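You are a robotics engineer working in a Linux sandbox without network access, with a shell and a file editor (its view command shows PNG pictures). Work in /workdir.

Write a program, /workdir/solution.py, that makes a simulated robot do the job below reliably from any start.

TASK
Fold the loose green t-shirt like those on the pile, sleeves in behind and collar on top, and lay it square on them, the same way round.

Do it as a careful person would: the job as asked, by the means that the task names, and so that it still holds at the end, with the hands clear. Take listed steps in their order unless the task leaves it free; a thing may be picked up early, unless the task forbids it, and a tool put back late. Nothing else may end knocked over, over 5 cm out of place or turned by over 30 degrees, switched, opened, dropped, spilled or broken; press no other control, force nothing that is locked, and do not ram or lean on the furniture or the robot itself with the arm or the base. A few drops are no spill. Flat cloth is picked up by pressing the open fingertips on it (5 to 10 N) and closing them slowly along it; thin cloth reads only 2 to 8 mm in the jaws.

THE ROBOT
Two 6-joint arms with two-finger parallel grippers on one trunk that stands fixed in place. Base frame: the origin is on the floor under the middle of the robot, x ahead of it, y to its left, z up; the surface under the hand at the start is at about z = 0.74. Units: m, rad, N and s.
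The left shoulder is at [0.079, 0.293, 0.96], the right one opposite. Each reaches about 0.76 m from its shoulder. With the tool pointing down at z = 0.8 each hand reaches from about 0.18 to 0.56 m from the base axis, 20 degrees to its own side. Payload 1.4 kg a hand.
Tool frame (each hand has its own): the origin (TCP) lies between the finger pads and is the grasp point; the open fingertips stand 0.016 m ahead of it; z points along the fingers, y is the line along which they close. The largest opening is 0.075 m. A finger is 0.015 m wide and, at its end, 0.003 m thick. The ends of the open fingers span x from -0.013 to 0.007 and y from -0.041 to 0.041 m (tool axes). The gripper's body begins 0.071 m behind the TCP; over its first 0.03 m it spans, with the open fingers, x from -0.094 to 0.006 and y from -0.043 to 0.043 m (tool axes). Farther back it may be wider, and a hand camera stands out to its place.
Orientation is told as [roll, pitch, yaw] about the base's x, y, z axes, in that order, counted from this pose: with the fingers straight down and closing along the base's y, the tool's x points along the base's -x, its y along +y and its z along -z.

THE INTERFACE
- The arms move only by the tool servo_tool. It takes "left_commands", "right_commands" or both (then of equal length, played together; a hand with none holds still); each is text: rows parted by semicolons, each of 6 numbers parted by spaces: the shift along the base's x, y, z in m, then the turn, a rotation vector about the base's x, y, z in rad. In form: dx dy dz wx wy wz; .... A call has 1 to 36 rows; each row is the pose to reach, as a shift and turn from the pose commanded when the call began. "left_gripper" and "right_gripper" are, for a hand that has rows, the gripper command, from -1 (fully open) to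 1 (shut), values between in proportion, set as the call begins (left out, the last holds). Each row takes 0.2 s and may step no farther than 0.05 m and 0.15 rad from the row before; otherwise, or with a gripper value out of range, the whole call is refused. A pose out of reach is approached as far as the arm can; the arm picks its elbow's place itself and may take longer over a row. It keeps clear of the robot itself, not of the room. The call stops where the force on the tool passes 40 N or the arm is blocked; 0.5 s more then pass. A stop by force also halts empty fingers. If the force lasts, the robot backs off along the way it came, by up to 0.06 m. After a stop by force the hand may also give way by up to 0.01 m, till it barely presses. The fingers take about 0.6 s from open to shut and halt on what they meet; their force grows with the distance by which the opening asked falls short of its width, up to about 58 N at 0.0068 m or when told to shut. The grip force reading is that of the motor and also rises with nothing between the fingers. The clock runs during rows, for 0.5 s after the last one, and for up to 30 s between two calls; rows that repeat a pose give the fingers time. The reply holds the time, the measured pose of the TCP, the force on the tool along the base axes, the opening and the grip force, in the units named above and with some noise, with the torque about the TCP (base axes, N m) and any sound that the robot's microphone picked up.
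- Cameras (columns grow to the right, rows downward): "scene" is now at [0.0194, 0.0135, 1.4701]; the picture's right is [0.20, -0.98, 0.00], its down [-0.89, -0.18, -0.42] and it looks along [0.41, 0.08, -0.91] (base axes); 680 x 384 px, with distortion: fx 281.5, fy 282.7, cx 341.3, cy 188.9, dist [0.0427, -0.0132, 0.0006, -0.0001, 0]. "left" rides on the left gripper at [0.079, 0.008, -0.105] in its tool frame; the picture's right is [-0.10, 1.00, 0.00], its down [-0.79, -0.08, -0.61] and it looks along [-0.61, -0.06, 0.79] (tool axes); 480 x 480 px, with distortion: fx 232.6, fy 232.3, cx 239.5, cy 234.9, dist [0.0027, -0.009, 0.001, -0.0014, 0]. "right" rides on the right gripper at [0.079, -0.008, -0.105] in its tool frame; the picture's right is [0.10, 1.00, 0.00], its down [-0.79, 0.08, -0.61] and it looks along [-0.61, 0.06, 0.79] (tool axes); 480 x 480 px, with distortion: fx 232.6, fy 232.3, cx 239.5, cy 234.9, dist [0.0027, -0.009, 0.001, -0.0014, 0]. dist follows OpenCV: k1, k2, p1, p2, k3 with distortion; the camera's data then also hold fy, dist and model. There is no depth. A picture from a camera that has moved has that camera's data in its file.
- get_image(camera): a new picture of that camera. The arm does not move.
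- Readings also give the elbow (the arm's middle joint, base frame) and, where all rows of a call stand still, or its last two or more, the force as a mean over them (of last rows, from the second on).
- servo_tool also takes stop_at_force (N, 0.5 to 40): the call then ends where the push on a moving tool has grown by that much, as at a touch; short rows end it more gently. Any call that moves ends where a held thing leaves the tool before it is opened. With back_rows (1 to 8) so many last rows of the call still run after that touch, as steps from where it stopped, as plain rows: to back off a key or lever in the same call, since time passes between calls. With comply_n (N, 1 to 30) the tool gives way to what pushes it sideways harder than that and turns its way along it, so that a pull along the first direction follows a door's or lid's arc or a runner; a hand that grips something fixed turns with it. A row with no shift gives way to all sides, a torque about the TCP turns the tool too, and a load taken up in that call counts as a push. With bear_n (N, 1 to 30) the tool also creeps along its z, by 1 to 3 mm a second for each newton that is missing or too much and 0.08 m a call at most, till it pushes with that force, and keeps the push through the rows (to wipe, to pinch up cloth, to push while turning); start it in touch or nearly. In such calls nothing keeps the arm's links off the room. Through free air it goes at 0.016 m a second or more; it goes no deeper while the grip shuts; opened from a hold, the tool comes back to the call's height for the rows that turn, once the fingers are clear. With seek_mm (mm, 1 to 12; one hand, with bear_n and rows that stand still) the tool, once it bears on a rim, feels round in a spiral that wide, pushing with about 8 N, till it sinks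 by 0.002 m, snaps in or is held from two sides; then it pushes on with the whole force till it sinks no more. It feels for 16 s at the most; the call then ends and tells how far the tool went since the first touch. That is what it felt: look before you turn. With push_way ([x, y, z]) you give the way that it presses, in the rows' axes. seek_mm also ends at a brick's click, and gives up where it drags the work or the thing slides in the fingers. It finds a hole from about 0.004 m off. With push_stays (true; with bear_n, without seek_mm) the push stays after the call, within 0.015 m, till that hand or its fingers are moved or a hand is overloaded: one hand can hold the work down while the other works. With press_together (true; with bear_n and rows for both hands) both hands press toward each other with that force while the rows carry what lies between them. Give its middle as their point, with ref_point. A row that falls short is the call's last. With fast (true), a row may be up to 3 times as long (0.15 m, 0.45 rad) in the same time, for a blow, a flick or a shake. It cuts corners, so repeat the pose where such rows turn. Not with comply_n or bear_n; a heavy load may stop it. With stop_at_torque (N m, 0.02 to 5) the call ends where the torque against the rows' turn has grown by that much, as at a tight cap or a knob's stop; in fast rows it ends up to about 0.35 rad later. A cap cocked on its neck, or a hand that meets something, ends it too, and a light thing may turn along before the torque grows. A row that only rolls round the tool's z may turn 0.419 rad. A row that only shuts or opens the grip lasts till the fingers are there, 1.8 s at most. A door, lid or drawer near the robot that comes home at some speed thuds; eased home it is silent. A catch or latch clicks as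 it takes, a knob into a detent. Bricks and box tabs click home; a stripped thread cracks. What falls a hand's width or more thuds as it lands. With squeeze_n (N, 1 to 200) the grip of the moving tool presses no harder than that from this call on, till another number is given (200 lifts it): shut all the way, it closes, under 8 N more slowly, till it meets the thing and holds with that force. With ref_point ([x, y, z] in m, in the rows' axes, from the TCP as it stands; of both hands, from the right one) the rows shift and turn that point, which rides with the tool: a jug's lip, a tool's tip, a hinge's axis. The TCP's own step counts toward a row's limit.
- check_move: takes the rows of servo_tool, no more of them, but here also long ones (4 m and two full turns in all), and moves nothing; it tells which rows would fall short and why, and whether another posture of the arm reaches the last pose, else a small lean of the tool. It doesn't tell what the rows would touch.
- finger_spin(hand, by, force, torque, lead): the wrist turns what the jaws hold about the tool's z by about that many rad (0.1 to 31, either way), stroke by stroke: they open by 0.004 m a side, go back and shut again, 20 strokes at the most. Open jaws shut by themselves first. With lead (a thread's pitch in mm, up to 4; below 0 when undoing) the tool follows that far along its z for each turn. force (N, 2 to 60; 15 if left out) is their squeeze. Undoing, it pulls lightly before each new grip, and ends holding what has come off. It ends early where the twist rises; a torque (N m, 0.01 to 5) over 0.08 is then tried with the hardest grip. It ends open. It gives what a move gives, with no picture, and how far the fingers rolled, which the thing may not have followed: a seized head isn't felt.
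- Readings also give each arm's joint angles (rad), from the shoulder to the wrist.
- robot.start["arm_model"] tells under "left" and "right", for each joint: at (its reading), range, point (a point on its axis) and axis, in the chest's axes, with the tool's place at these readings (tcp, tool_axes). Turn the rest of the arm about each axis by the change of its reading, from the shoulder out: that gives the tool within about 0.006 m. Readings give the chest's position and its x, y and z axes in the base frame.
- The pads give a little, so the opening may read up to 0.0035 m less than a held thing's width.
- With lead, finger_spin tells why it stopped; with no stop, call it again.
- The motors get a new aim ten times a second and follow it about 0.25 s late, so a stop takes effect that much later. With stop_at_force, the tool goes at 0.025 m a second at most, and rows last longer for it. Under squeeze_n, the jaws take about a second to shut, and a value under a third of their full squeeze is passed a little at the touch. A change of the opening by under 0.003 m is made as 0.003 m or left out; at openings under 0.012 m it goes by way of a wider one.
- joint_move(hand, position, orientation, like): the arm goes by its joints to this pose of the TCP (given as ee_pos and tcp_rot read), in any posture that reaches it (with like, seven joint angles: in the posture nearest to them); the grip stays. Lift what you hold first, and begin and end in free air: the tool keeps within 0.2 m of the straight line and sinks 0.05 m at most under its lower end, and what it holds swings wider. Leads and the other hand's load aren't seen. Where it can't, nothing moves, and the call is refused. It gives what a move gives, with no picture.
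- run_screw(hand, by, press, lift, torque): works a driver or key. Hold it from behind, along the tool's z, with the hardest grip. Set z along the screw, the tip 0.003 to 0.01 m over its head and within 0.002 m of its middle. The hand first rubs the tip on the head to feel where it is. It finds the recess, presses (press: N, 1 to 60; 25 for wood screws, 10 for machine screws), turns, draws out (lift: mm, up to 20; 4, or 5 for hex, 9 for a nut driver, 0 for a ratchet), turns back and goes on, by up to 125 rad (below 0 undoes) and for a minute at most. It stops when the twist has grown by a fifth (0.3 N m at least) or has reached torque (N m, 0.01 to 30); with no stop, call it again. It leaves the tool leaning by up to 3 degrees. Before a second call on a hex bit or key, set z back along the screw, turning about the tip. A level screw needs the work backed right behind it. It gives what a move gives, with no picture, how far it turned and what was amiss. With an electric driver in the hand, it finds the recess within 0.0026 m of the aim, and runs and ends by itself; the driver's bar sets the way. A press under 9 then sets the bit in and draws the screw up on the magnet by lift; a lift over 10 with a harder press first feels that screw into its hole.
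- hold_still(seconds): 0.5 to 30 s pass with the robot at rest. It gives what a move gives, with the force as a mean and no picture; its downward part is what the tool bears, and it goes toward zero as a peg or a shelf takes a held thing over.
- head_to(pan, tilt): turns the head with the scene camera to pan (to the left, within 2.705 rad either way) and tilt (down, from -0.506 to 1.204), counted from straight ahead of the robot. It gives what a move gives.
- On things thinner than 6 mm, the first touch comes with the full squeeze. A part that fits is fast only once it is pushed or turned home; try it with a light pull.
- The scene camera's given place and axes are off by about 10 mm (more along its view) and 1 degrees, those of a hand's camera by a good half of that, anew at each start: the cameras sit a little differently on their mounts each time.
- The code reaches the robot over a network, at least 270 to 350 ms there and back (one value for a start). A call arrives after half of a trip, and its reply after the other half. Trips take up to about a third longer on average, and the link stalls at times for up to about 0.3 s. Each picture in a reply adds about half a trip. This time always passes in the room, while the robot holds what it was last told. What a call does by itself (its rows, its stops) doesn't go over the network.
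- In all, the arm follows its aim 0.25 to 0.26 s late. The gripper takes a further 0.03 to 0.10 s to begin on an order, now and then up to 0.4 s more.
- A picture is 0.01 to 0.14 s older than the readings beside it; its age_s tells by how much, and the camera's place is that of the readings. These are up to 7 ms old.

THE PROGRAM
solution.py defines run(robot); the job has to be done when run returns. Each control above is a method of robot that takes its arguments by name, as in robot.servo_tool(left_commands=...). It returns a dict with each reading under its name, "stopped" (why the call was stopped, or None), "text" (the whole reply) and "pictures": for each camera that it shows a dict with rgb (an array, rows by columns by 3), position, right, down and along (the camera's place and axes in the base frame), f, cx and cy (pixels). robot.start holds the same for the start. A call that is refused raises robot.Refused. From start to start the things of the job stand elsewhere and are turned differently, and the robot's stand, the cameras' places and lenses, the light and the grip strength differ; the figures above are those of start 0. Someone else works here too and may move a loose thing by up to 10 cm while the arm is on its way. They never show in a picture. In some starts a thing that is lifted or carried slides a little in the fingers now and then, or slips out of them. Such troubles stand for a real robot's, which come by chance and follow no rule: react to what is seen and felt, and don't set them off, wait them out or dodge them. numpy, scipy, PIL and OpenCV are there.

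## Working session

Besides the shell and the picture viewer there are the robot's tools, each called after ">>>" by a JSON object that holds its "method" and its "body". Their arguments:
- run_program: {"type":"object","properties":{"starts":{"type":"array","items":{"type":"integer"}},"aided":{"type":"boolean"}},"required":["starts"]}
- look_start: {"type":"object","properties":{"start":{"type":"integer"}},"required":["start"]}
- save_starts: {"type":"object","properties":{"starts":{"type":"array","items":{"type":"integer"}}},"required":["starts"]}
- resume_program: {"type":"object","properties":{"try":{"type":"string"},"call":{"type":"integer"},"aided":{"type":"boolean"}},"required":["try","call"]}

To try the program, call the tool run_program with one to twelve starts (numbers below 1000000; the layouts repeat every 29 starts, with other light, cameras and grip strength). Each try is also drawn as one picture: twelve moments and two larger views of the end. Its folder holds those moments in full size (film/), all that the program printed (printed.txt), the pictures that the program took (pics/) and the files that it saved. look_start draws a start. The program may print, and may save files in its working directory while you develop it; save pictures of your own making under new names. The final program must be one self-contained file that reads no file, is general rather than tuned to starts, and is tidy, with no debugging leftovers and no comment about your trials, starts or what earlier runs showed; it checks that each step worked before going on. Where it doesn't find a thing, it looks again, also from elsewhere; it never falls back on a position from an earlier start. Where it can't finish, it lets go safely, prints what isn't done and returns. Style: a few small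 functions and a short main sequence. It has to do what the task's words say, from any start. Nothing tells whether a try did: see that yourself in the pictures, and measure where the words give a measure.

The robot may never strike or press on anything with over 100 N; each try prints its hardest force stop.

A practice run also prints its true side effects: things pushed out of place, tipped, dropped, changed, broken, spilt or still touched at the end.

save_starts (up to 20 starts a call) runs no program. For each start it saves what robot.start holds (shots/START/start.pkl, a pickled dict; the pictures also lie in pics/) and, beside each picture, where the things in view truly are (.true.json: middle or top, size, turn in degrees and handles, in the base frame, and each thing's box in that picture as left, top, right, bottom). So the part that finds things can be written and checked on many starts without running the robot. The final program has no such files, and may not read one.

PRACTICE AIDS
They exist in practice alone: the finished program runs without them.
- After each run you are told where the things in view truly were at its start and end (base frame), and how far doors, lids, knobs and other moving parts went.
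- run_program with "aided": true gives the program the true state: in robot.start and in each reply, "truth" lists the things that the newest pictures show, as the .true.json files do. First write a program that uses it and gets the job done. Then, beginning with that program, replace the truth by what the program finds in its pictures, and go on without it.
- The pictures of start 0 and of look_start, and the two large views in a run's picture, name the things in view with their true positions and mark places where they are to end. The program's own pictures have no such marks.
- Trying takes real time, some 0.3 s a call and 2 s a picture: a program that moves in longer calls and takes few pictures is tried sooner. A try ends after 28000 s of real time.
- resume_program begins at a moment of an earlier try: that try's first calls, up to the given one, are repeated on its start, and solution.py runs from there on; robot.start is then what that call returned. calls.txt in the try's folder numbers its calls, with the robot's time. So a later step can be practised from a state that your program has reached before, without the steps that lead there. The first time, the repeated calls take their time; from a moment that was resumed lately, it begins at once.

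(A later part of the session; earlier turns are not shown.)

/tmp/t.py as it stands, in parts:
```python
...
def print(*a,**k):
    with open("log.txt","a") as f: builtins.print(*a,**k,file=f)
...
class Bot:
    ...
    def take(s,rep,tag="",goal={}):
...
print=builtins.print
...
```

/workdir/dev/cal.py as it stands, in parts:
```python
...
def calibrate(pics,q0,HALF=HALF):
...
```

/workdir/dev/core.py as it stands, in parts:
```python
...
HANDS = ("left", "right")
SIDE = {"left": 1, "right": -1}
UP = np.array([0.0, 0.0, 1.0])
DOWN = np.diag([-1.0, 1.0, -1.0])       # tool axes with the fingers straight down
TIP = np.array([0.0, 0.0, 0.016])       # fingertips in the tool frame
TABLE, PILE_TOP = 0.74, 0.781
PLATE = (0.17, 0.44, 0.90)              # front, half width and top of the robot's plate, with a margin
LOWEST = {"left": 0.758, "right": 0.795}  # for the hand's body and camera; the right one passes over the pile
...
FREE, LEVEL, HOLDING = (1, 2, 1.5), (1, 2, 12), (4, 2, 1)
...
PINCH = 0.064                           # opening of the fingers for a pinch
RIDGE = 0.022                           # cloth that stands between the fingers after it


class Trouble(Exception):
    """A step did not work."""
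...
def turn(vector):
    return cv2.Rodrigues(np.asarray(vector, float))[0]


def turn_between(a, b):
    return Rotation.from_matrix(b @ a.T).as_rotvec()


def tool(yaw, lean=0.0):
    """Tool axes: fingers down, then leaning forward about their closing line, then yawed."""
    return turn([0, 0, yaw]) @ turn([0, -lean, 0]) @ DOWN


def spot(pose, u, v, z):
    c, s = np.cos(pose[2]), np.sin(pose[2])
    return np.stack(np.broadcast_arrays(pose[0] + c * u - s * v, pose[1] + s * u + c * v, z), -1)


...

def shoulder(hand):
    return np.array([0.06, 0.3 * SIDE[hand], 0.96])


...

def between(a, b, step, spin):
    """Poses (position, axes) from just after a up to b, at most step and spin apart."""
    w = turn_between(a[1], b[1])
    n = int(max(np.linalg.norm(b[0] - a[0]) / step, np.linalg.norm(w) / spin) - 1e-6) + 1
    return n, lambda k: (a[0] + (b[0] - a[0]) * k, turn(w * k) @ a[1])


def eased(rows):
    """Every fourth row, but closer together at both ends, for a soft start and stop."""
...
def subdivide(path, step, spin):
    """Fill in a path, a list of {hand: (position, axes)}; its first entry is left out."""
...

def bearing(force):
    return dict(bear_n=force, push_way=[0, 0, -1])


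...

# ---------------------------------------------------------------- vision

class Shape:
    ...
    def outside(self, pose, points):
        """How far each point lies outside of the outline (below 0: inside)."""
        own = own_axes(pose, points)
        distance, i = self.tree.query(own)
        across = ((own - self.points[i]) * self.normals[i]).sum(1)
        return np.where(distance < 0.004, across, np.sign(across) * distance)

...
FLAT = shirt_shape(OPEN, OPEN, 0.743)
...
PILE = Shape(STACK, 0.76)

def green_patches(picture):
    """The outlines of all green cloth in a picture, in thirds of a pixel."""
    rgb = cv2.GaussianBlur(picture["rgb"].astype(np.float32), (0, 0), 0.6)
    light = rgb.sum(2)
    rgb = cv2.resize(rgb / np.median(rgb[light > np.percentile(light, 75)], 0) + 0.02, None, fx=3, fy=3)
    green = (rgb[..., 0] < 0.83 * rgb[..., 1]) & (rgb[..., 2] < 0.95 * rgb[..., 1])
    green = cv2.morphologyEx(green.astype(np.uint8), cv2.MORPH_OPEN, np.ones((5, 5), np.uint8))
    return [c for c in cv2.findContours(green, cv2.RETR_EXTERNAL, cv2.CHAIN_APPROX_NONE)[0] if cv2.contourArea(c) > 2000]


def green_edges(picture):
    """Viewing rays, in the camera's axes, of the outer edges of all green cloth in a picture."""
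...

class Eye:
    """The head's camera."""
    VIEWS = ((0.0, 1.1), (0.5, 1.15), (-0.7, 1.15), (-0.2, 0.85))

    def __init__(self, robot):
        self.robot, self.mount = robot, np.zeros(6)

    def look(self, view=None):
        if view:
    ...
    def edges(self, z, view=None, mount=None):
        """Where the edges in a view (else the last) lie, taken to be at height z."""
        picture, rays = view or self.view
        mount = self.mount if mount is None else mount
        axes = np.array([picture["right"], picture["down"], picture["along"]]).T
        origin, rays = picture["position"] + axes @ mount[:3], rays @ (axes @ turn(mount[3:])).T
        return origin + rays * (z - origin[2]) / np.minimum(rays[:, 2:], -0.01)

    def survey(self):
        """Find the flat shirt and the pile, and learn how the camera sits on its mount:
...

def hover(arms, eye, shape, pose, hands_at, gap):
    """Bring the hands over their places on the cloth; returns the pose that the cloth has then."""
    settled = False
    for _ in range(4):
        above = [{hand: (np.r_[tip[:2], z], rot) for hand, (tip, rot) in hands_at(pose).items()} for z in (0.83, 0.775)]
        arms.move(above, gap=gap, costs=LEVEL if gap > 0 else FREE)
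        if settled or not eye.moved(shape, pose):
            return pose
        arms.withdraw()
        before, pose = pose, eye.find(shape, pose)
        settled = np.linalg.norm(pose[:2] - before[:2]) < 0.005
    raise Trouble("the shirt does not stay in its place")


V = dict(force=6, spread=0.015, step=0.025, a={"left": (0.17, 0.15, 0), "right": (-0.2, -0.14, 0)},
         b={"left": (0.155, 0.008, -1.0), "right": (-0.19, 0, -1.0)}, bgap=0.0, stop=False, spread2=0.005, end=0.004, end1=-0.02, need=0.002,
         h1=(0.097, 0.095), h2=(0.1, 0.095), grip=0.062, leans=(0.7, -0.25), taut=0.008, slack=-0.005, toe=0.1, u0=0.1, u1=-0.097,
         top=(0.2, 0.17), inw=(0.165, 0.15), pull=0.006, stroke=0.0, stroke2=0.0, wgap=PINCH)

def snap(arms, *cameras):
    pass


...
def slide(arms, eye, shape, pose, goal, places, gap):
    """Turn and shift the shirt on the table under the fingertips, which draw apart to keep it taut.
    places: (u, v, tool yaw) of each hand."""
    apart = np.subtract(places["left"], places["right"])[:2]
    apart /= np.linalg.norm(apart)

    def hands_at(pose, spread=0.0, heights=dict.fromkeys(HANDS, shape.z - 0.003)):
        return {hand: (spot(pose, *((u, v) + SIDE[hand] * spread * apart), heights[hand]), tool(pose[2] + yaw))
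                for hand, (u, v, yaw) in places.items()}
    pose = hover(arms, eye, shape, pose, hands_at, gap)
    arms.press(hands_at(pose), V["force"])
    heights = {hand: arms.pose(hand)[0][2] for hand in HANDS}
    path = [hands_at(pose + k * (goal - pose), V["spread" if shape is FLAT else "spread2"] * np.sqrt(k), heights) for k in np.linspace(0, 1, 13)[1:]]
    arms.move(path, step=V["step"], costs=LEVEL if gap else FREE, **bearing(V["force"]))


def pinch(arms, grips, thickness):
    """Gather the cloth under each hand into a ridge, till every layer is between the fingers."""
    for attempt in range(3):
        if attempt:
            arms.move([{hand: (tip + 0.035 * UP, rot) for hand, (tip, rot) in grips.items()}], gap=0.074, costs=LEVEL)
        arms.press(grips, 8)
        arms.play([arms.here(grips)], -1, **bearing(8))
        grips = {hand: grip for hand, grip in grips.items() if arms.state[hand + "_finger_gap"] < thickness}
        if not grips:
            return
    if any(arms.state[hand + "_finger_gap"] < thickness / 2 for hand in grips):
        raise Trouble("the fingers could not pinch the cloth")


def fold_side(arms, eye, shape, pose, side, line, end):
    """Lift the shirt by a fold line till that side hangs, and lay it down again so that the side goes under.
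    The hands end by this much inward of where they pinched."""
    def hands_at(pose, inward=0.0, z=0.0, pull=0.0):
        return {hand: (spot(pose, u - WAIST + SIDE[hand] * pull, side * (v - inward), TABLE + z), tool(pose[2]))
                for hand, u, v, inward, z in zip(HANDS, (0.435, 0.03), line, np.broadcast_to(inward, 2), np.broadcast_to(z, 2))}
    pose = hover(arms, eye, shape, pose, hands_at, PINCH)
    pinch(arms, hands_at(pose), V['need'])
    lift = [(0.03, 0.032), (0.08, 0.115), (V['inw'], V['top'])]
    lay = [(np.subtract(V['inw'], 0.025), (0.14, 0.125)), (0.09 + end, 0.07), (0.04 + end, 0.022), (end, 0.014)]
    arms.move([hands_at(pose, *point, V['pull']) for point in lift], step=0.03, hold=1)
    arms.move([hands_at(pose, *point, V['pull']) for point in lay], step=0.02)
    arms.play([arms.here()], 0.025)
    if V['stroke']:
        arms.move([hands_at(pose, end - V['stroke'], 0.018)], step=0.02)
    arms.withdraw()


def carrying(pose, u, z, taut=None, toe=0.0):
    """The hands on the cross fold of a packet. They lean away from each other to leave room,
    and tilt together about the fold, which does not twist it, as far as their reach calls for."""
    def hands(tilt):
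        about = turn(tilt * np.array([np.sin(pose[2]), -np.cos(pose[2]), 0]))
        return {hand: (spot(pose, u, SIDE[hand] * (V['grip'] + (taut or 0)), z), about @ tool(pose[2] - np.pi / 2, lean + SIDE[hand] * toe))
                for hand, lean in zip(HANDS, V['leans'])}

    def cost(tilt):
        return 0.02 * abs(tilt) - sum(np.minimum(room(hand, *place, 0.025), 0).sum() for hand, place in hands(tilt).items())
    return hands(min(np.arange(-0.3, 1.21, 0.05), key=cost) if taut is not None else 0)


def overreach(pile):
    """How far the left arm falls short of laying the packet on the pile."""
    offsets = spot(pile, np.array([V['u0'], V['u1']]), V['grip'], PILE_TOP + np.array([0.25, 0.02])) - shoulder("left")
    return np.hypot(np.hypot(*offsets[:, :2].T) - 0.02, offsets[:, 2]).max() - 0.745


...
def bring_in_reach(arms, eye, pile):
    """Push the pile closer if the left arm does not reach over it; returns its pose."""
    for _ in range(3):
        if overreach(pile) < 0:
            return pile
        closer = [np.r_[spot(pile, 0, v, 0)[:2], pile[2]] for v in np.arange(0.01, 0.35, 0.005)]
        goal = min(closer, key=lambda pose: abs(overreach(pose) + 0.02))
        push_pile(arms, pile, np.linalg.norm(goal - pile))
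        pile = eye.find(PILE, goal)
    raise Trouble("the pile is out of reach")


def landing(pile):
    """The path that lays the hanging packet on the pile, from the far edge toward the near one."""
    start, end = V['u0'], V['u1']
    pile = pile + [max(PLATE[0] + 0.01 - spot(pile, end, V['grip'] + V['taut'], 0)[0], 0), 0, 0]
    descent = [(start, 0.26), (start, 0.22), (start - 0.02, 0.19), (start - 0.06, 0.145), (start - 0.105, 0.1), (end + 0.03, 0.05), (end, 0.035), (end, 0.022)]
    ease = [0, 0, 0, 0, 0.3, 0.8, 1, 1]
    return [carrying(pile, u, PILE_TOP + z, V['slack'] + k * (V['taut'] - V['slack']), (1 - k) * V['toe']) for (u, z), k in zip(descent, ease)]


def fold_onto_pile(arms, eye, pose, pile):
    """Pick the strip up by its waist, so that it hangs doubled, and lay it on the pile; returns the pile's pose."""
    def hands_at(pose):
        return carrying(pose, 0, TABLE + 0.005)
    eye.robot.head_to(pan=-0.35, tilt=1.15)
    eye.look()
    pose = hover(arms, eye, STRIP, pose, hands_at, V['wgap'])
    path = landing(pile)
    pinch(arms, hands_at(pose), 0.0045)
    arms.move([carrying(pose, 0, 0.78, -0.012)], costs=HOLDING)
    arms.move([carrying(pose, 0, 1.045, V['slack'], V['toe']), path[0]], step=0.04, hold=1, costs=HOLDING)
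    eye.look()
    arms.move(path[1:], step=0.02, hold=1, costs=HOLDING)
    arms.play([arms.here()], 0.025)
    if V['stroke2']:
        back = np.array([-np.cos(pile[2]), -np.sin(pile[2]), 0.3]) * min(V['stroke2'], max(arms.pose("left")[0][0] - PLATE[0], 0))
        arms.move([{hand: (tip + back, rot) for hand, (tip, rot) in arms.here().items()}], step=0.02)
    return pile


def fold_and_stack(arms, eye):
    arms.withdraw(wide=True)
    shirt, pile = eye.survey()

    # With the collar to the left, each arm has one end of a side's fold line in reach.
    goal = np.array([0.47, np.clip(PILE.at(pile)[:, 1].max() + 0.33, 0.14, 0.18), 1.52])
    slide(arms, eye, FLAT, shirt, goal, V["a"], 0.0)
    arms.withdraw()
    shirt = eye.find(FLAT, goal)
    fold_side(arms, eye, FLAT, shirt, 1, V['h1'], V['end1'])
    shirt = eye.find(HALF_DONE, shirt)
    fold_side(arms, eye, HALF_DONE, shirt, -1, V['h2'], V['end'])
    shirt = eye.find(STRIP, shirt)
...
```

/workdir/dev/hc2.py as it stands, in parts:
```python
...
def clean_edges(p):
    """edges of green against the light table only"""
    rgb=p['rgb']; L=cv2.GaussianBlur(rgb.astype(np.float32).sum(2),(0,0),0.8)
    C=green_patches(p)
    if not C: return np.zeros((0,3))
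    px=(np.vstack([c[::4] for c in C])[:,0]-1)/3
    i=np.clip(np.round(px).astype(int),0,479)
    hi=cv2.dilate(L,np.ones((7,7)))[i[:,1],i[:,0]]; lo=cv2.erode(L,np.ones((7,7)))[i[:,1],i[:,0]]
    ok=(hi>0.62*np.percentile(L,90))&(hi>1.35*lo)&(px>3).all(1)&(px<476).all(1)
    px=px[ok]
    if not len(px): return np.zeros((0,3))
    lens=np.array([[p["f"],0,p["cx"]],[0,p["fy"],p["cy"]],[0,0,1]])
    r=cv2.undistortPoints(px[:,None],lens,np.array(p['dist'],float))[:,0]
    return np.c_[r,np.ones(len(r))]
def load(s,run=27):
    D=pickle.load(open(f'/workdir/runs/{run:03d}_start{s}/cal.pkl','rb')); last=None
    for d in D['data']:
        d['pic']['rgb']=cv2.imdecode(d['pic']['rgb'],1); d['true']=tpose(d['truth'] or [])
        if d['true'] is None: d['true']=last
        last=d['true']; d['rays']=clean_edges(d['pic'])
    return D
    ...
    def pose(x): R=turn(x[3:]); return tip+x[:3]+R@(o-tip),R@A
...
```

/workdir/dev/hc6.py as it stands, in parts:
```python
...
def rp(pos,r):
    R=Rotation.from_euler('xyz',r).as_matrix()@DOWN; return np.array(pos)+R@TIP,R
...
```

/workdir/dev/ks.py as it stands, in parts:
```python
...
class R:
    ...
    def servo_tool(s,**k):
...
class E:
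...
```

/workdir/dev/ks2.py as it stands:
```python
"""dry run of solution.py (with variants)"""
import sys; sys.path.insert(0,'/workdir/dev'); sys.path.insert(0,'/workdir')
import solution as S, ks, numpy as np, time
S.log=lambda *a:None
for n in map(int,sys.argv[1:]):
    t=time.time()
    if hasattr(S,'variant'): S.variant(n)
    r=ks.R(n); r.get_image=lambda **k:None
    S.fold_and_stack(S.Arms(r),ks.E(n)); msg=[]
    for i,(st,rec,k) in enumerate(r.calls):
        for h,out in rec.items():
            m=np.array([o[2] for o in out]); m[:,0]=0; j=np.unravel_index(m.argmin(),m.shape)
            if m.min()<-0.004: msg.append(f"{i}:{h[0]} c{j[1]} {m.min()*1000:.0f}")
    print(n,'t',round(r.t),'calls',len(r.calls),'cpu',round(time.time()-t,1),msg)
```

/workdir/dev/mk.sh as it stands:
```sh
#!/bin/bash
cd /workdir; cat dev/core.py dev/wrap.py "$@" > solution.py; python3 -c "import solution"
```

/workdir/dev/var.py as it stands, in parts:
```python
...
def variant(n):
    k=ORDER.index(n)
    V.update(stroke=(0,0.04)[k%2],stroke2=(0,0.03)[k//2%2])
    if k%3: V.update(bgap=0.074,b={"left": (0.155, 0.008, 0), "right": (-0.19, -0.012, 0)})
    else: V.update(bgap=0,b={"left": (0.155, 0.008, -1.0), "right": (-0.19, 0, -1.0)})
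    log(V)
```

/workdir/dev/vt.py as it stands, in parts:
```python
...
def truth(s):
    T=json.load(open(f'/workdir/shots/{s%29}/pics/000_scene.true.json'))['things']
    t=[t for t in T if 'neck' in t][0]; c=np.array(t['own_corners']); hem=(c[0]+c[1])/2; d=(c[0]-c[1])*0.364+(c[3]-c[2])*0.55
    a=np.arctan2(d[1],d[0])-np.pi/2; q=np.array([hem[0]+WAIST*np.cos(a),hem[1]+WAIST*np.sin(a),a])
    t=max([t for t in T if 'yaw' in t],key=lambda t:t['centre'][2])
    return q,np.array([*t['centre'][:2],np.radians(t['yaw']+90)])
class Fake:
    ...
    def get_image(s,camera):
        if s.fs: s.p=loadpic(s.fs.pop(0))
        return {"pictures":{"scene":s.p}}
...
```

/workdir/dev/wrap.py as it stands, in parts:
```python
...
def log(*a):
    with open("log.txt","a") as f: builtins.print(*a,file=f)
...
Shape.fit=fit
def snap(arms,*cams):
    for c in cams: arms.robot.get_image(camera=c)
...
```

```bash
cd /workdir/dev; cat ks.py; python3 - <<'EOF'
import re
s=open('core.py').read()
a=s.index('def shoulder(hand):'); b=s.index('def between(a, b, step, spin):')
s=s[:a]+s[b:]
a=s.index('def bearing(force):'); b=s.index('# ---------------------------------------------------------------- vision')
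s=s[:a]+'''class Arm:
    """One arm's limits, and the angles by which its wrist's joints stand off their readings."""

    def __init__(self, hand, offsets=(0, 0, 0)):
        self.hand, self.offsets = hand, np.array(offsets, float)
        self.shoulder = np.array([0.06, 0.3 * SIDE[hand], 0.96])
        ahead = self.shoulder + [0.3, 0, -0.1]              # here the fingertips are where they are read
        self.shift = ahead - self.bent(ahead, DOWN, self.offsets)[0]

    def wrist(self, tip, rot):
        """The wrist's middle, the level way out to it from the shoulder, and the way its first link points."""
        middle = tip - rot @ [0.044, 0, 0.1824]
        out = unit((middle - self.shoulder) * [1, 1, 0])
        return middle, out, unit((rot[:, 2] @ out) * out + rot[2, 2] * UP)

    def bent(self, tip, rot, angles):
        """The pose after the wrist's roll, yaw and pitch joints have turned by these angles."""
        middle, out, link = self.wrist(tip, rot)
        across = np.array([-out[1], out[0], 0])
        joints = (middle, rot[:, 2]), (middle, (link @ out) * UP - link[2] * out), (middle - 0.074 * link, across)
        for (point, axis), angle in zip(joints, angles):
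            about = turn(axis * angle)
            tip, rot = point + about @ (tip - point), about @ rot
        return tip, rot

    def actual(self, tip, rot):
        tip, rot = self.bent(tip, rot, self.offsets)
        return tip + self.shift, rot

    def reading(self, tip, rot):
        return self.bent(tip - self.shift, rot, -self.offsets)

    def room(self, tip, rot, gap):
        """Margins of a pose to the arm's limits, the robot's plate and the table."""
        parts = [(0, s * (gap / 2 + 0.033), -0.085) for s in (1, -1)]
        parts += [(-0.094, s * 0.043, -0.087) for s in (1, -1)] + [(0.09, s * 0.015, -0.121) for s in (1, -1)]
        parts = tip + np.array(parts) @ rot.T
        plate = (np.stack([parts[:, 0], abs(parts[:, 1]), parts[:, 2]], 1) - PLATE).max(1)
        tip, rot = self.reading(tip, rot)
        middle, out, link = self.wrist(tip, rot)
        joint = middle - 0.074 * link - self.shoulder
        x, z = joint @ out - 0.02, joint[2]
        span = np.hypot(x, z)
        forearm = np.arctan2(z, x) - np.arccos(np.clip((span ** 2 - 0.0062) / (0.504 * span), -1, 1))
        pitch = forearm - np.arctan2(link[2], link @ out) - 0.243
        axis = link[2] * out - (link @ out) * UP
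        roll = np.arctan2(axis @ rot[:, 1], axis @ rot[:, 0])
        return np.r_[0.1 * (0.495 - span), 0.509 - span, 0.1 * (1.47 - abs(pitch)), 0.1 * (1.97 - abs(roll)),
                     plate, parts[:, 2] - LOWEST[self.hand]]

    def feasible(self, tip, rot, gap, costs):
        """The pose with the orientation nearest to rot that the arm can take."""
        if self.room(tip, rot, gap).min() >= 0:
            return tip, rot
        along = unit(np.cross(rot[:, 1], UP))
        axes, cost = np.array([rot[:, 1], np.cross(along, rot[:, 1]), along]), 0.006 * np.array(costs)

        def residual(w):
            return np.r_[cost * w, np.minimum(self.room(tip, turn(w @ axes) @ rot, gap), 0)]
        return tip, turn(least_squares(residual, np.zeros(3), method="lm", xtol=1e-3, ftol=1e-3).x @ axes) @ rot


def bearing(force):
    return dict(bear_n=force, push_way=[0, 0, -1])


class Arms:
    """Moves both arms. A place is (fingertips, tool axes); a path is a list of {hand: place}."""

    def __init__(self, robot):
        self.robot, self.state = robot, dict(robot.start)
        self.model = {hand: Arm(hand) for hand in HANDS}
        self.gap = {hand: 0.075 for hand in HANDS}

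    def read(self, hand):
        rot = Rotation.from_euler("xyz", self.state[hand + "_tcp_rot"]).as_matrix() @ DOWN
        return self.state[hand + "_ee_pos"] + rot @ TIP, rot

    def here(self, hands=HANDS):
        return {hand: self.model[hand].actual(*self.read(hand)) for hand in hands}

    def play(self, rows, gap=None, **options):
        """One call, with places as the motors read them. A gap of -1 shuts the fingers hard."""
        for hand in rows[0]:
            tip, rot = self.read(hand)
            steps = [np.r_[p - r @ TIP - (tip - rot @ TIP), turn_between(rot, r)] for p, r in (row[hand] for row in rows)]
            options[hand + "_commands"] = ";".join(" ".join(f"{x:.5f}" for x in step) for step in steps)
            if gap is not None:
                options[hand + "_gripper"] = float(np.clip(1 - (gap + 0.002) / 0.03825, -1, 1))
                self.gap[hand] = max(gap, 0)
        reply = self.robot.servo_tool(**options)
        self.state.update(reply)
        if reply["stopped"]:
            raise Trouble(f"a move was stopped ({reply['stopped']})")
        if any(np.linalg.norm(self.read(hand)[0] - tip) > 0.04 for hand, (tip, _) in rows[-1].items()):
            raise Trouble("a hand could not reach its place")

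    def stay(self, hands=HANDS, rows=1, gap=None, **options):
        self.play([{hand: self.read(hand) for hand in hands}] * rows, gap, **options)

    def move(self, path, step=0.046, gap=None, hold=0, costs=FREE, **options):
        """Follow a path, tilting each hand as far as its reach and the surroundings call for."""
        def possible(rows):
            return [{hand: self.model[hand].feasible(*place, max(self.gap[hand] if gap is None else gap, 0.015), costs)
                     for hand, place in row.items()} for row in rows]
        start = [self.here(path[0])]
        rows = start + possible(eased(subdivide(start + possible(path), step / 4, 0.033)))
        rows = [{hand: self.model[hand].reading(*place) for hand, place in row.items()} for row in rows]
        rows = subdivide(rows + rows[-1:] * hold, 0.047, 0.145)
        for k in range(0, len(rows), 36):
            self.play(rows[k:k + 36], gap, **options)

    def press(self, places, force):
        """Set the fingertips down on the cloth and let them bear on it."""
        self.move([{hand: (tip + 0.012 * UP, rot) for hand, (tip, rot) in places.items()}], step=0.02,
                  costs=LEVEL if min(self.gap[hand] for hand in places) > 0 else FREE)
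        for rows in (6, 2, 2):
            self.stay(places, rows, **bearing(force))
            if all(self.state[hand + "_force"][2] > 0.6 * force for hand in places):
                return

    def withdraw(self, wide=False):
        """Lift the hands and take them out of the head's view of the shirt, or with wide of the pile too."""
        rest = {"left": (np.array([0.27, 0.55, 0.92]), tool(0.8)), "right": (np.array([0.28, -0.33, 0.9]), tool(0.5))}
        if wide:
            rest["right"] = np.array([0.25, -0.62, 0.95]), tool(-0.8)
        lifted = {}
        for hand, (tip, rot) in self.here().items():
            toward = (self.model[hand].shoulder - tip) * [0.03, 0.03, 0]
            lifted[hand] = tip + toward * [tip[0] > 0.3, 1, 0] + UP * np.clip(0.87 - tip[2], 0, 0.07), rot
        path = [lifted, rest]
        if lifted["left"][0][1] < -0.05:
            path.insert(1, {"left": (np.array([0.36, 0.02, 0.92]), tool(-0.8, 0.5)), "right": rest["right"]})
        self.move(path)


'''+s[b:]
s=s.replace('''def turn_between(a, b):''','''def unit(vector):
    return vector / np.sqrt(vector @ vector)


def turn_between(a, b):''')
a=s.index('def green_patches(picture):'); b=s.index('class Eye:')
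s=s[:a]+'''def green_edges(picture, on_table=False):
    """Viewing rays, in the camera's axes, of the outer edges of all green cloth in a picture.
    With on_table, only those that border on the light table."""
    rgb = cv2.GaussianBlur(picture["rgb"].astype(np.float32), (0, 0), 0.6)
    light = rgb.sum(2)
    rgb = cv2.resize(rgb / np.median(rgb[light > np.percentile(light, 75)], 0) + 0.02, None, fx=3, fy=3)
    green = (rgb[..., 0] < 0.83 * rgb[..., 1]) & (rgb[..., 2] < 0.95 * rgb[..., 1])
    green = cv2.morphologyEx(green.astype(np.uint8), cv2.MORPH_OPEN, np.ones((5, 5), np.uint8))
    outlines = cv2.findContours(green, cv2.RETR_EXTERNAL, cv2.CHAIN_APPROX_NONE)[0]
    pixels = np.vstack([np.zeros((0, 2), int)] + [c[::4, 0] for c in outlines if cv2.contourArea(c) > 2000])
    if on_table:
        high, low = (near(light, np.ones((7, 7)))[tuple(pixels.T[::-1] // 3)] for near in (cv2.dilate, cv2.erode))
        pixels = pixels[high > np.maximum(0.62 * np.percentile(light, 90), 1.35 * low)]
    if not len(pixels):
        return np.zeros((0, 3))
    lens = np.array([[picture["f"], 0, picture["cx"]], [0, picture["fy"], picture["cy"]], [0, 0, 1]])
    rays = cv2.undistortPoints((pixels[:, None] - 1) / 3, lens, np.array(picture["dist"], float))[:, 0]
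    return np.c_[rays, np.ones(len(rays))]


def camera(picture):
    return np.array(picture["position"]), np.array([picture["right"], picture["down"], picture["along"]]).T


def landed(origin, rays, z):
    """Where rays (base axes) come down to height z."""
    return origin + rays * (z - origin[2]) / np.minimum(rays[:, 2:], -0.01)


def wrist_offsets(hand, place, picture, shirt, pile):
    """The wrist's offsets with which a hand's camera sees the flat shirt where it lies, or None."""
    origin, axes = camera(picture)
    rays = green_edges(picture, on_table=True)[::3] @ axes.T
    rays /= np.linalg.norm(rays, axis=1, keepdims=True)

    def misses(x, rays):
        tip, rot = Arm(hand, x[:3]).actual(*place)
        about = rot @ place[1].T
        eye = tip + about @ (origin - place[0]) + x[3:6]
        points = landed(eye, rays @ about.T, FLAT.z)
        return FLAT.outside(shirt, points) / np.linalg.norm(points - eye, axis=1) - x[6]
    x = np.zeros(7)
    rays = rays[(rays[:, 2] < -0.4) & (PILE.outside(pile, landed(origin, rays, PILE.z)) > 0.06) & (abs(misses(x, rays)) < 0.17)]
    if len(rays) < 50:
        return None
    for scale, stiff in ((0.04, 30), (0.015, 10), (0.006, 2), (0.002, 0.3)):
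        def residual(x):
            miss = misses(x, rays) / scale
            return np.r_[np.sign(miss) * np.sqrt(np.log1p(miss ** 2)) * scale, 0.02 * x[:3], 0.3 * stiff * x[3:6], stiff * x[6]]
        x = least_squares(residual, x, max_nfev=12).x
    good = np.mean(abs(misses(x, rays)) < 0.008) > 0.7 and np.linalg.norm(x[3:6]) < 0.035 and abs(x[:3]).max() < 0.2
    return x[:3] if good else None


'''+s[b:]
s=s.replace('''        axes = np.array([picture["right"], picture["down"], picture["along"]]).T
        origin, rays = picture["position"] + axes @ mount[:3], rays @ (axes @ turn(mount[3:])).T
        return origin + rays * (z - origin[2]) / np.minimum(rays[:, 2:], -0.01)
''','''        origin, axes = camera(picture)
        return landed(origin + axes @ mount[:3], rays @ (axes @ turn(mount[3:])).T, z)
''')
s=s.replace('''def hover(arms, eye, shape, pose, hands_at, gap):''','''def calibrate(arms, shirt, pile):
    """Learn each wrist's offsets from three looks at the flat shirt."""
    found = {hand: [] for hand in HANDS}
    for x, sideways, yaws in ((0.45, (0.29, 0.01), (-1.2, -1.0)), (0.3, (0.2, -0.2), (-0.4, 0.4)), (0.45, (0.01, -0.27), (1.2, 1.4))):
        arms.move([{hand: (np.array([x, shirt[1] + y, 0.92]), tool(yaw)) for hand, y, yaw in zip(HANDS, sideways, yaws)}], hold=1)
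        for hand in HANDS:
            picture = arms.robot.get_image(camera=hand)["pictures"][hand]
            offsets = wrist_offsets(hand, arms.read(hand), picture, shirt, pile)
            note(hand, None if offsets is None else np.degrees(offsets).round(1))
            if offsets is not None:
                found[hand].append(offsets)
    for hand, offsets in found.items():
        if offsets:
            arms.model[hand] = Arm(hand, np.median(offsets, 0))


def hover(arms, eye, shape, pose, hands_at, gap):''')
s=s.replace('''def snap(arms, *cameras):''','''def note(*a):
    pass


def snap(arms, *cameras):''')
s=s.replace('heights = {hand: arms.pose(hand)[0][2] for hand in HANDS}','heights = {hand: tip[2] for hand, (tip, _) in arms.here().items()}')
s=s.replace('arms.play([arms.here(grips)], -1, **bearing(8))','arms.stay(grips, gap=-1, **bearing(8))').replace('arms.play([arms.here()], 0.025)','arms.stay(gap=0.025)')
s=s.replace('def carrying(pose, u, z','def carrying(arms, pose, u, z').replace('np.minimum(room(hand, *place, 0.025), 0)','np.minimum(arms.model[hand].room(*place, 0.025), 0)')
s=s.replace('carrying(pile,','carrying(arms, pile,').replace('carrying(pose, 0','carrying(arms, pose, 0').replace('def landing(pile)','def landing(arms, pile)').replace('landing(pile)','landing(arms, pile)')
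s=s.replace('def overreach(pile)','def overreach(arms, pile)').replace('overreach(pile) <','overreach(arms, pile) <').replace('overreach(pose)','overreach(arms, pose)')
s=s.replace('''    offsets = spot(pile, np.array([V['u0'], V['u1']]), V['grip'], PILE_TOP + np.array([0.25, 0.02])) - shoulder("left")''','''    arm = arms.model["left"]
    offsets = spot(pile, np.array([V['u0'], V['u1']]), V['grip'], PILE_TOP + np.array([0.25, 0.02])) - arm.shoulder - arm.shift''')
s=s.replace('arms.pose("left")[0][0]','arms.here()["left"][0][0]')
s=s.replace('''    shirt, pile = eye.survey()
''','''    shirt, pile = eye.survey()
    calibrate(arms, shirt, pile)
''')
s=s.replace("RIDGE = 0.022                           # cloth that stands between the fingers after it\n","")
open('core.py','w').write(s)
w=open('wrap.py').read()
w=w.replace("def snap(arms,*cams):","def note(*a): log('   note',*a)\ndef snap(arms,*cams):")
open('wrap.py','w').write(w)
EOF
cat > hc7.py <<'EOF'
from hc2 import *
from hc6 import rp
import time
for s in '14 15 19 23 27 5'.split():
    D=load(s); pile=vt.truth(int(s))[1]; sh=D['data'][3]['shirt']
    for h in HANDS:
        row=''; t=time.time()
        for d in D['data']:
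            if d['hand']==h and d['tag'] in ('start','a','b','c','f','g'):
                x=wrist_offsets(h,rp(d['pos'],d['rot']),d['pic'],sh,pile); row+=f" {d['tag']}:{None if x is None else np.degrees(x).round(1)}"
        print(s,h[0],row,round(time.time()-t,1))
for s in range(29):
    st=pickle.load(open(f'/workdir/shots/{s}/start.pkl','rb')); q,pile=vt.truth(s)
    print(s,[(lambda x:None if x is None else np.degrees(x).round(1).tolist())(wrist_offsets(h,rp(st[h+'_ee_pos'],st[h+'_tcp_rot']),st['pictures'][h],q,pile)) for h in HANDS])
a=Arm('left',[.1,.05,-.1]); p=(np.array([.4,-.2,.8]),tool(-1.2,.7)); r=a.reading(*a.actual(*p)); print(r[0]-p[0],abs(r[1]-p[1]).max())
import core_026 as old; print(old.room('left',*p,0.03)-Arm('left').room(*p,0.03))
EOF
sed -i 's/C=green_patches(p)/C=__import__("core_026").green_patches(p)/' hc2.py; python3 hc7.py
```

```text
"""kinematic dry run of core for all layouts"""
import sys,pickle; sys.path.insert(0,'/workdir/dev')
import core
from core import *
import vt, time
class R:
    class Refused(Exception): pass
    def __init__(s,n):
        s.start={k:v for k,v in pickle.load(open(f'/workdir/shots/{n}/start.pkl','rb')).items() if k!='pictures'}
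        s.st=dict(s.start); s.t=0; s.calls=[]; s.gap={h:0.075 for h in HANDS}
    def servo_tool(s,**k):
        rec={}
        for h in HANDS:
            if h+'_commands' not in k: continue
            rows=np.array([[float(x) for x in r.split()] for r in k[h+'_commands'].split(';')])
            assert len(rows)<=36
            p0=np.array(s.st[h+'_ee_pos']); R0=Rotation.from_euler('xyz',s.st[h+'_tcp_rot']).as_matrix()@DOWN
            if h+'_gripper' in k: s.gap[h]=max((1-k[h+'_gripper'])*0.03825-0.002,0)
            pp,RR=p0,R0; out=[]
            for r in rows:
                p=p0+r[:3]; Rn=turn(r[3:])@R0
                assert np.linalg.norm(p-pp)<=0.05,(h,p,pp); assert np.linalg.norm(turn_between(RR,Rn))<=0.15
                pp,RR=p,Rn; out.append((p+Rn@TIP,Rn,room(h,p+Rn@TIP,Rn,s.gap[h])))
            s.st[h+'_ee_pos']=pp; s.st[h+'_tcp_rot']=Rotation.from_matrix(RR@DOWN.T).as_euler('xyz')
            s.st[h+'_force']=[0,0,9]; s.st[h+'_finger_gap']=0.007; rec[h]=out
        s.t+=0.2*len(rows)+0.9
        s.calls.append(([f.name for f in __import__('traceback').extract_stack()[3:-1]],rec,k))
        return {**s.st,'stopped':None}
    def hold_still(s,**k): return {**s.st,'stopped':None}
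class E:
    def __init__(s,n): s.n=n
    def survey(s): return vt.truth(s.n)
    def find(s,shape,guess,**k): return np.array(guess)
    def moved(s,*a): return False
    def look(s,*a): pass
    robot=type('H',(),{'head_to':lambda *a,**k:0})
def dry(n):
    r=R(n); fold_and_stack(Arms(r),E(n)); return r
if __name__=='__main__':
  for n in map(int,sys.argv[1:]) if sys.argv[1:] else range(29):
    t=time.time(); r=dry(n); msg=[]
    for i,(st,rec,k) in enumerate(r.calls):
        for h,out in rec.items():
            m=np.array([o[2] for o in out]); j=np.unravel_index(m.argmin(),m.shape)
            m[:,0]=0; j=np.unravel_index(m.argmin(),m.shape)
            if m.min()<-0.004: msg.append(f"{i}:{'/'.join(x for x in st if x not in('play','move','fold_and_stack','dry'))}:{h[0]} c{j[1]} {m.min()*1000:.0f}")
    print(n,'t',round(r.t),'calls',len(r.calls),'cpu',round(time.time()-t,1),msg)
14 l  start:[-1.8  1.5 -1.5] a:[-2.   0.8 -2. ] b:[-1.5 -0.7 -1.5] c:[-1.9 -1.3 -1.5] f:[-1.7  1.8  0.2] g:[-1.8 -1.7 -1.1] 1.1
14 r  start:[-1.5 -0.3  0.1] a:[-1.4  0.6  0.1] b:[-2.1  1.1  2.1] c:[-1.9  1.4  2. ] f:[-1.7  1.   0.9] g:[-1.1 -2.1  1. ] 1.0
15 l  start:[-1.7 -0.4 -0.1] a:[-1.8 -1.1 -0. ] b:[-1.3 -1.9  1. ] c:[-1.6 -2.   0.9] f:[-1.8 -0.   0.4] g:[-1.4 -1.4  0.8] 1.1
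15 r  start:[-3.1 -0.6  5.8] a:None b:[-3.7 -0.1  5.8] c:[-2.8  0.   5.4] f:[-3.4 -0.5  6. ] g:[-2.8 -0.7  6.6] 1.2
19 l  start:[-2.3 -1.   6. ] a:[-2.4 -1.5  5.2] b:[-1.9 -2.   5.5] c:[-2.3 -2.   5.1] f:[-2.4 -1.8  5.8] g:[-2.1 -1.6  5.2] 1.1
19 r  start:[ 3.  -1.1 -1. ] a:[ 3.1 -0.8 -1.4] b:[ 2.6  0.4 -0.8] c:[ 3.5  0.6 -2. ] f:[ 2.9  0.4 -1.4] g:[ 2.6 -0.8  0.8] 1.1
23 l  start:[ 0.5  1.1 -6.1] a:[ 0.2  1.  -5.8] b:[ 0.6  0.6 -5.4] c:[ 0.5  0.4 -5.3] f:[ 0.2  1.2 -5.7] g:[ 0.6  0.9 -5.4] 1.2
23 r  start:[-0.6 -1.9  2.2] a:[-0.6 -1.6  2.3] b:[-1.1 -1.8  4.2] c:[-1.2 -1.   4.6] f:[-0.9 -1.3  3.8] g:[ 0.4 -3.3  2.6] 1.0
27 l  start:[-3.1 -1.6 -4.8] a:[-3.6 -2.4 -6.1] b:[-3.  -3.6 -5.1] c:[-3.9 -3.6 -5.7] f:[-2.  -2.  -5.8] g:[-3.1 -3.1 -5.5] 1.0
27 r  start:[ 2.5 -0.4 -0.3] a:[ 2.7 -0.1 -0.7] b:[2.1 1.  0.1] c:[ 2.9  1.1 -0.5] f:[ 2.5  0.7 -0.4] g:[ 2.7 -1.   0.9] 1.1
5 l  start:[ 7.4  3.  -0.7] a:[ 7.3  2.5 -0.7] b:[7.9 2.1 0.1] c:[7.9 1.8 1.2] f:[ 7.2  2.7 -0.1] g:[ 7.4  2.5 -0.2] 1.0
5 r  start:[-0.7 -2.3  3.8] a:[-0.5 -2.3  3.7] b:[-0.9 -1.7  3.4] c:[-0.3 -0.2  3.5] f:[-1.1 -2.5  4.4] g:[-0.8 -1.8  5.2] 1.2
0 [[0.9, -0.3, 0.1], [-1.0, -1.3, -5.1]]
1 [[1.4, 1.4, -2.0], [0.4, -1.5, -1.4]]
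2 [[-1.2, -0.5, -3.6], [0.5, -0.5, 2.5]]
3 [[-1.7, 1.6, -3.9], [2.3, -1.1, -0.4]]
4 [[-2.0, -0.9, -1.3], [2.1, -1.4, -0.6]]
5 [[7.4, 3.0, -0.7], [-0.8, -2.3, 3.9]]
6 [[-0.6, 0.2, 0.3], [1.1, 0.6, -6.6]]
7 [[-1.5, -1.4, 2.0], [-0.6, -2.0, -1.5]]
8 [[2.4, 0.4, 2.3], [-4.7, -0.8, -0.3]]
9 [[0.2, 0.7, -3.8], [-4.9, -0.7, 3.4]]
10 [[3.0, -0.7, 2.5], [0.2, -1.1, -4.1]]
11 [[1.2, -1.3, -0.2], [-1.1, -0.8, 1.0]]
12 [[0.9, 0.6, 1.4], [2.1, -2.8, 0.0]]
13 [[-0.5, 2.4, 3.9], [-5.3, -0.4, -4.1]]
14 [[-1.7, 1.5, -1.5], [-1.5, -0.4, 0.0]]
15 [[-1.7, -0.4, -0.1], [-3.2, -0.7, 5.8]]
16 [[3.9, 2.0, -3.5], [1.8, -1.7, -0.7]]
17 [[-6.1, 1.7, 1.0], [-2.4, -0.4, 1.0]]
18 [[0.6, 1.6, -0.8], [-0.5, -2.1, -0.3]]
19 [[-2.4, -1.0, 6.0], [2.9, -1.1, -1.1]]
20 [[-1.5, -0.3, -0.0], [-0.4, 1.8, 1.3]]
21 [[0.7, 0.5, -0.5], [2.2, -1.7, -0.1]]
22 [[2.4, 0.9, 0.6], [-4.5, -1.6, 0.6]]
23 [[0.4, 1.1, -6.1], [-0.7, -1.9, 2.1]]
24 [[-1.1, 1.4, -0.3], [-1.6, -0.8, 0.7]]
25 [[1.4, -1.2, 1.1], [-0.2, 0.1, -2.6]]
26 [[-2.3, 0.2, 1.9], [-1.8, 0.5, -2.0]]
27 [[-3.2, -1.7, -4.8], [2.4, -0.4, -0.3]]
28 [[0.0, 1.2, 3.1], [-3.3, -1.8, 4.9]]
[0. 0. 0.] 2.220446049250313e-16
[-0. -0.  0.  0.  0.  0.  0.  0.  0.  0.  0.  0.  0.  0.  0.  0.]
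```

```bash
cd /workdir/dev; python3 - <<'EOF'
s=open('core.py').read()
s=s.replace('''b={"left": (0.155, 0.008, -1.0), "right": (-0.19, 0, -1.0)}, bgap=0.0,''','''b={"left": (0.155, 0.008, 0), "right": (-0.19, -0.012, 0)}, bgap=0.074,''')
open('core.py','w').write(s)
k=open('ks.py').read()
k=k.replace("room(h,p+Rn@TIP,Rn,s.gap[h])","s.model[h].room(*s.model[h].actual(p+Rn@TIP,Rn),s.gap[h])")
k=k.replace("s.st=dict(s.start);","s.model={h:Arm(h,OFF[n][i]) for i,h in enumerate(HANDS)}; s.st=dict(s.start);")
k=k.replace("class R:","""import os
from hc6 import rp
if not os.path.exists('/workdir/dev/off.pkl'):
    O=[]
    for n in range(29):
        st=pickle.load(open(f'/workdir/shots/{n}/start.pkl','rb')); O.append([wrist_offsets(h,rp(st[h+'_ee_pos'],st[h+'_tcp_rot']),st['pictures'][h],*vt.truth(n)) for h in HANDS])
    pickle.dump(O,open('/workdir/dev/off.pkl','wb'))
OFF=pickle.load(open('/workdir/dev/off.pkl','rb'))
class R:""")
open('ks.py','w').write(k)
open('ks2.py','w').write('''"""dry run of solution.py (with variants)"""
import sys; sys.path.insert(0,'/workdir/dev'); sys.path.insert(0,'/workdir')
import solution as S, ks, numpy as np, time
from multiprocessing import Pool
S.log=lambda *a:None
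def one(n):
    t=time.time()
    if hasattr(S,'variant'): S.variant(n)
    r=ks.R(n); r.get_image=lambda **k:{'pictures':{'left':0,'right':0}}
    S.wrist_offsets=lambda h,*a:r.model[h].offsets
    S.fold_and_stack(S.Arms(r),ks.E(n)); msg=[]
    for i,(st,rec,k) in enumerate(r.calls):
        for h,out in rec.items():
            m=np.array([o[2] for o in out]); m[:,0]=0; j=np.unravel_index(m.argmin(),m.shape)
            if m.min()<-0.004: msg.append(f"{i}:{[x for x in st if x in vars(S) and x not in ('fold_and_stack','play','move')][-1:]}{h[0]} c{j[1]} {m.min()*1000:.0f}")
    return f"{n} t {r.t:.0f} calls {len(r.calls)} cpu {time.time()-t:.1f} {msg}"
with Pool(4) as p:
    for l in p.imap(one,list(map(int,sys.argv[1:])) or range(29)): print(l)
''')
EOF
./mk.sh; nproc; python3 ks2.py
```

```text
2
0 t 125 calls 40 cpu 3.2 ["37:['fold_onto_pile']l c5 -4"]
1 t 124 calls 40 cpu 3.2 []
2 t 125 calls 40 cpu 4.0 []
3 t 124 calls 40 cpu 3.2 []
4 t 156 calls 48 cpu 3.7 []
5 t 127 calls 40 cpu 3.7 []
6 t 126 calls 40 cpu 3.3 []
7 t 124 calls 40 cpu 3.6 []
8 t 127 calls 40 cpu 3.7 []
9 t 125 calls 40 cpu 3.3 []
10 t 123 calls 40 cpu 3.6 []
11 t 126 calls 40 cpu 3.6 []
12 t 124 calls 40 cpu 3.4 []
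13 t 126 calls 40 cpu 3.0 ["37:['fold_onto_pile']l c5 -5"]
14 t 158 calls 48 cpu 2.9 []
15 t 125 calls 40 cpu 3.3 []
16 t 153 calls 48 cpu 2.8 []
17 t 123 calls 40 cpu 2.4 []
18 t 127 calls 40 cpu 3.9 ["37:['fold_onto_pile']l c5 -4"]
19 t 158 calls 48 cpu 3.5 []
20 t 153 calls 48 cpu 2.9 []
21 t 124 calls 40 cpu 2.4 []
22 t 125 calls 40 cpu 2.5 []
23 t 156 calls 48 cpu 4.3 []
24 t 122 calls 40 cpu 3.3 []
25 t 124 calls 40 cpu 2.8 []
26 t 124 calls 40 cpu 2.7 []
27 t 125 calls 40 cpu 1.9 []
28 t 127 calls 40 cpu 2.0 []
```

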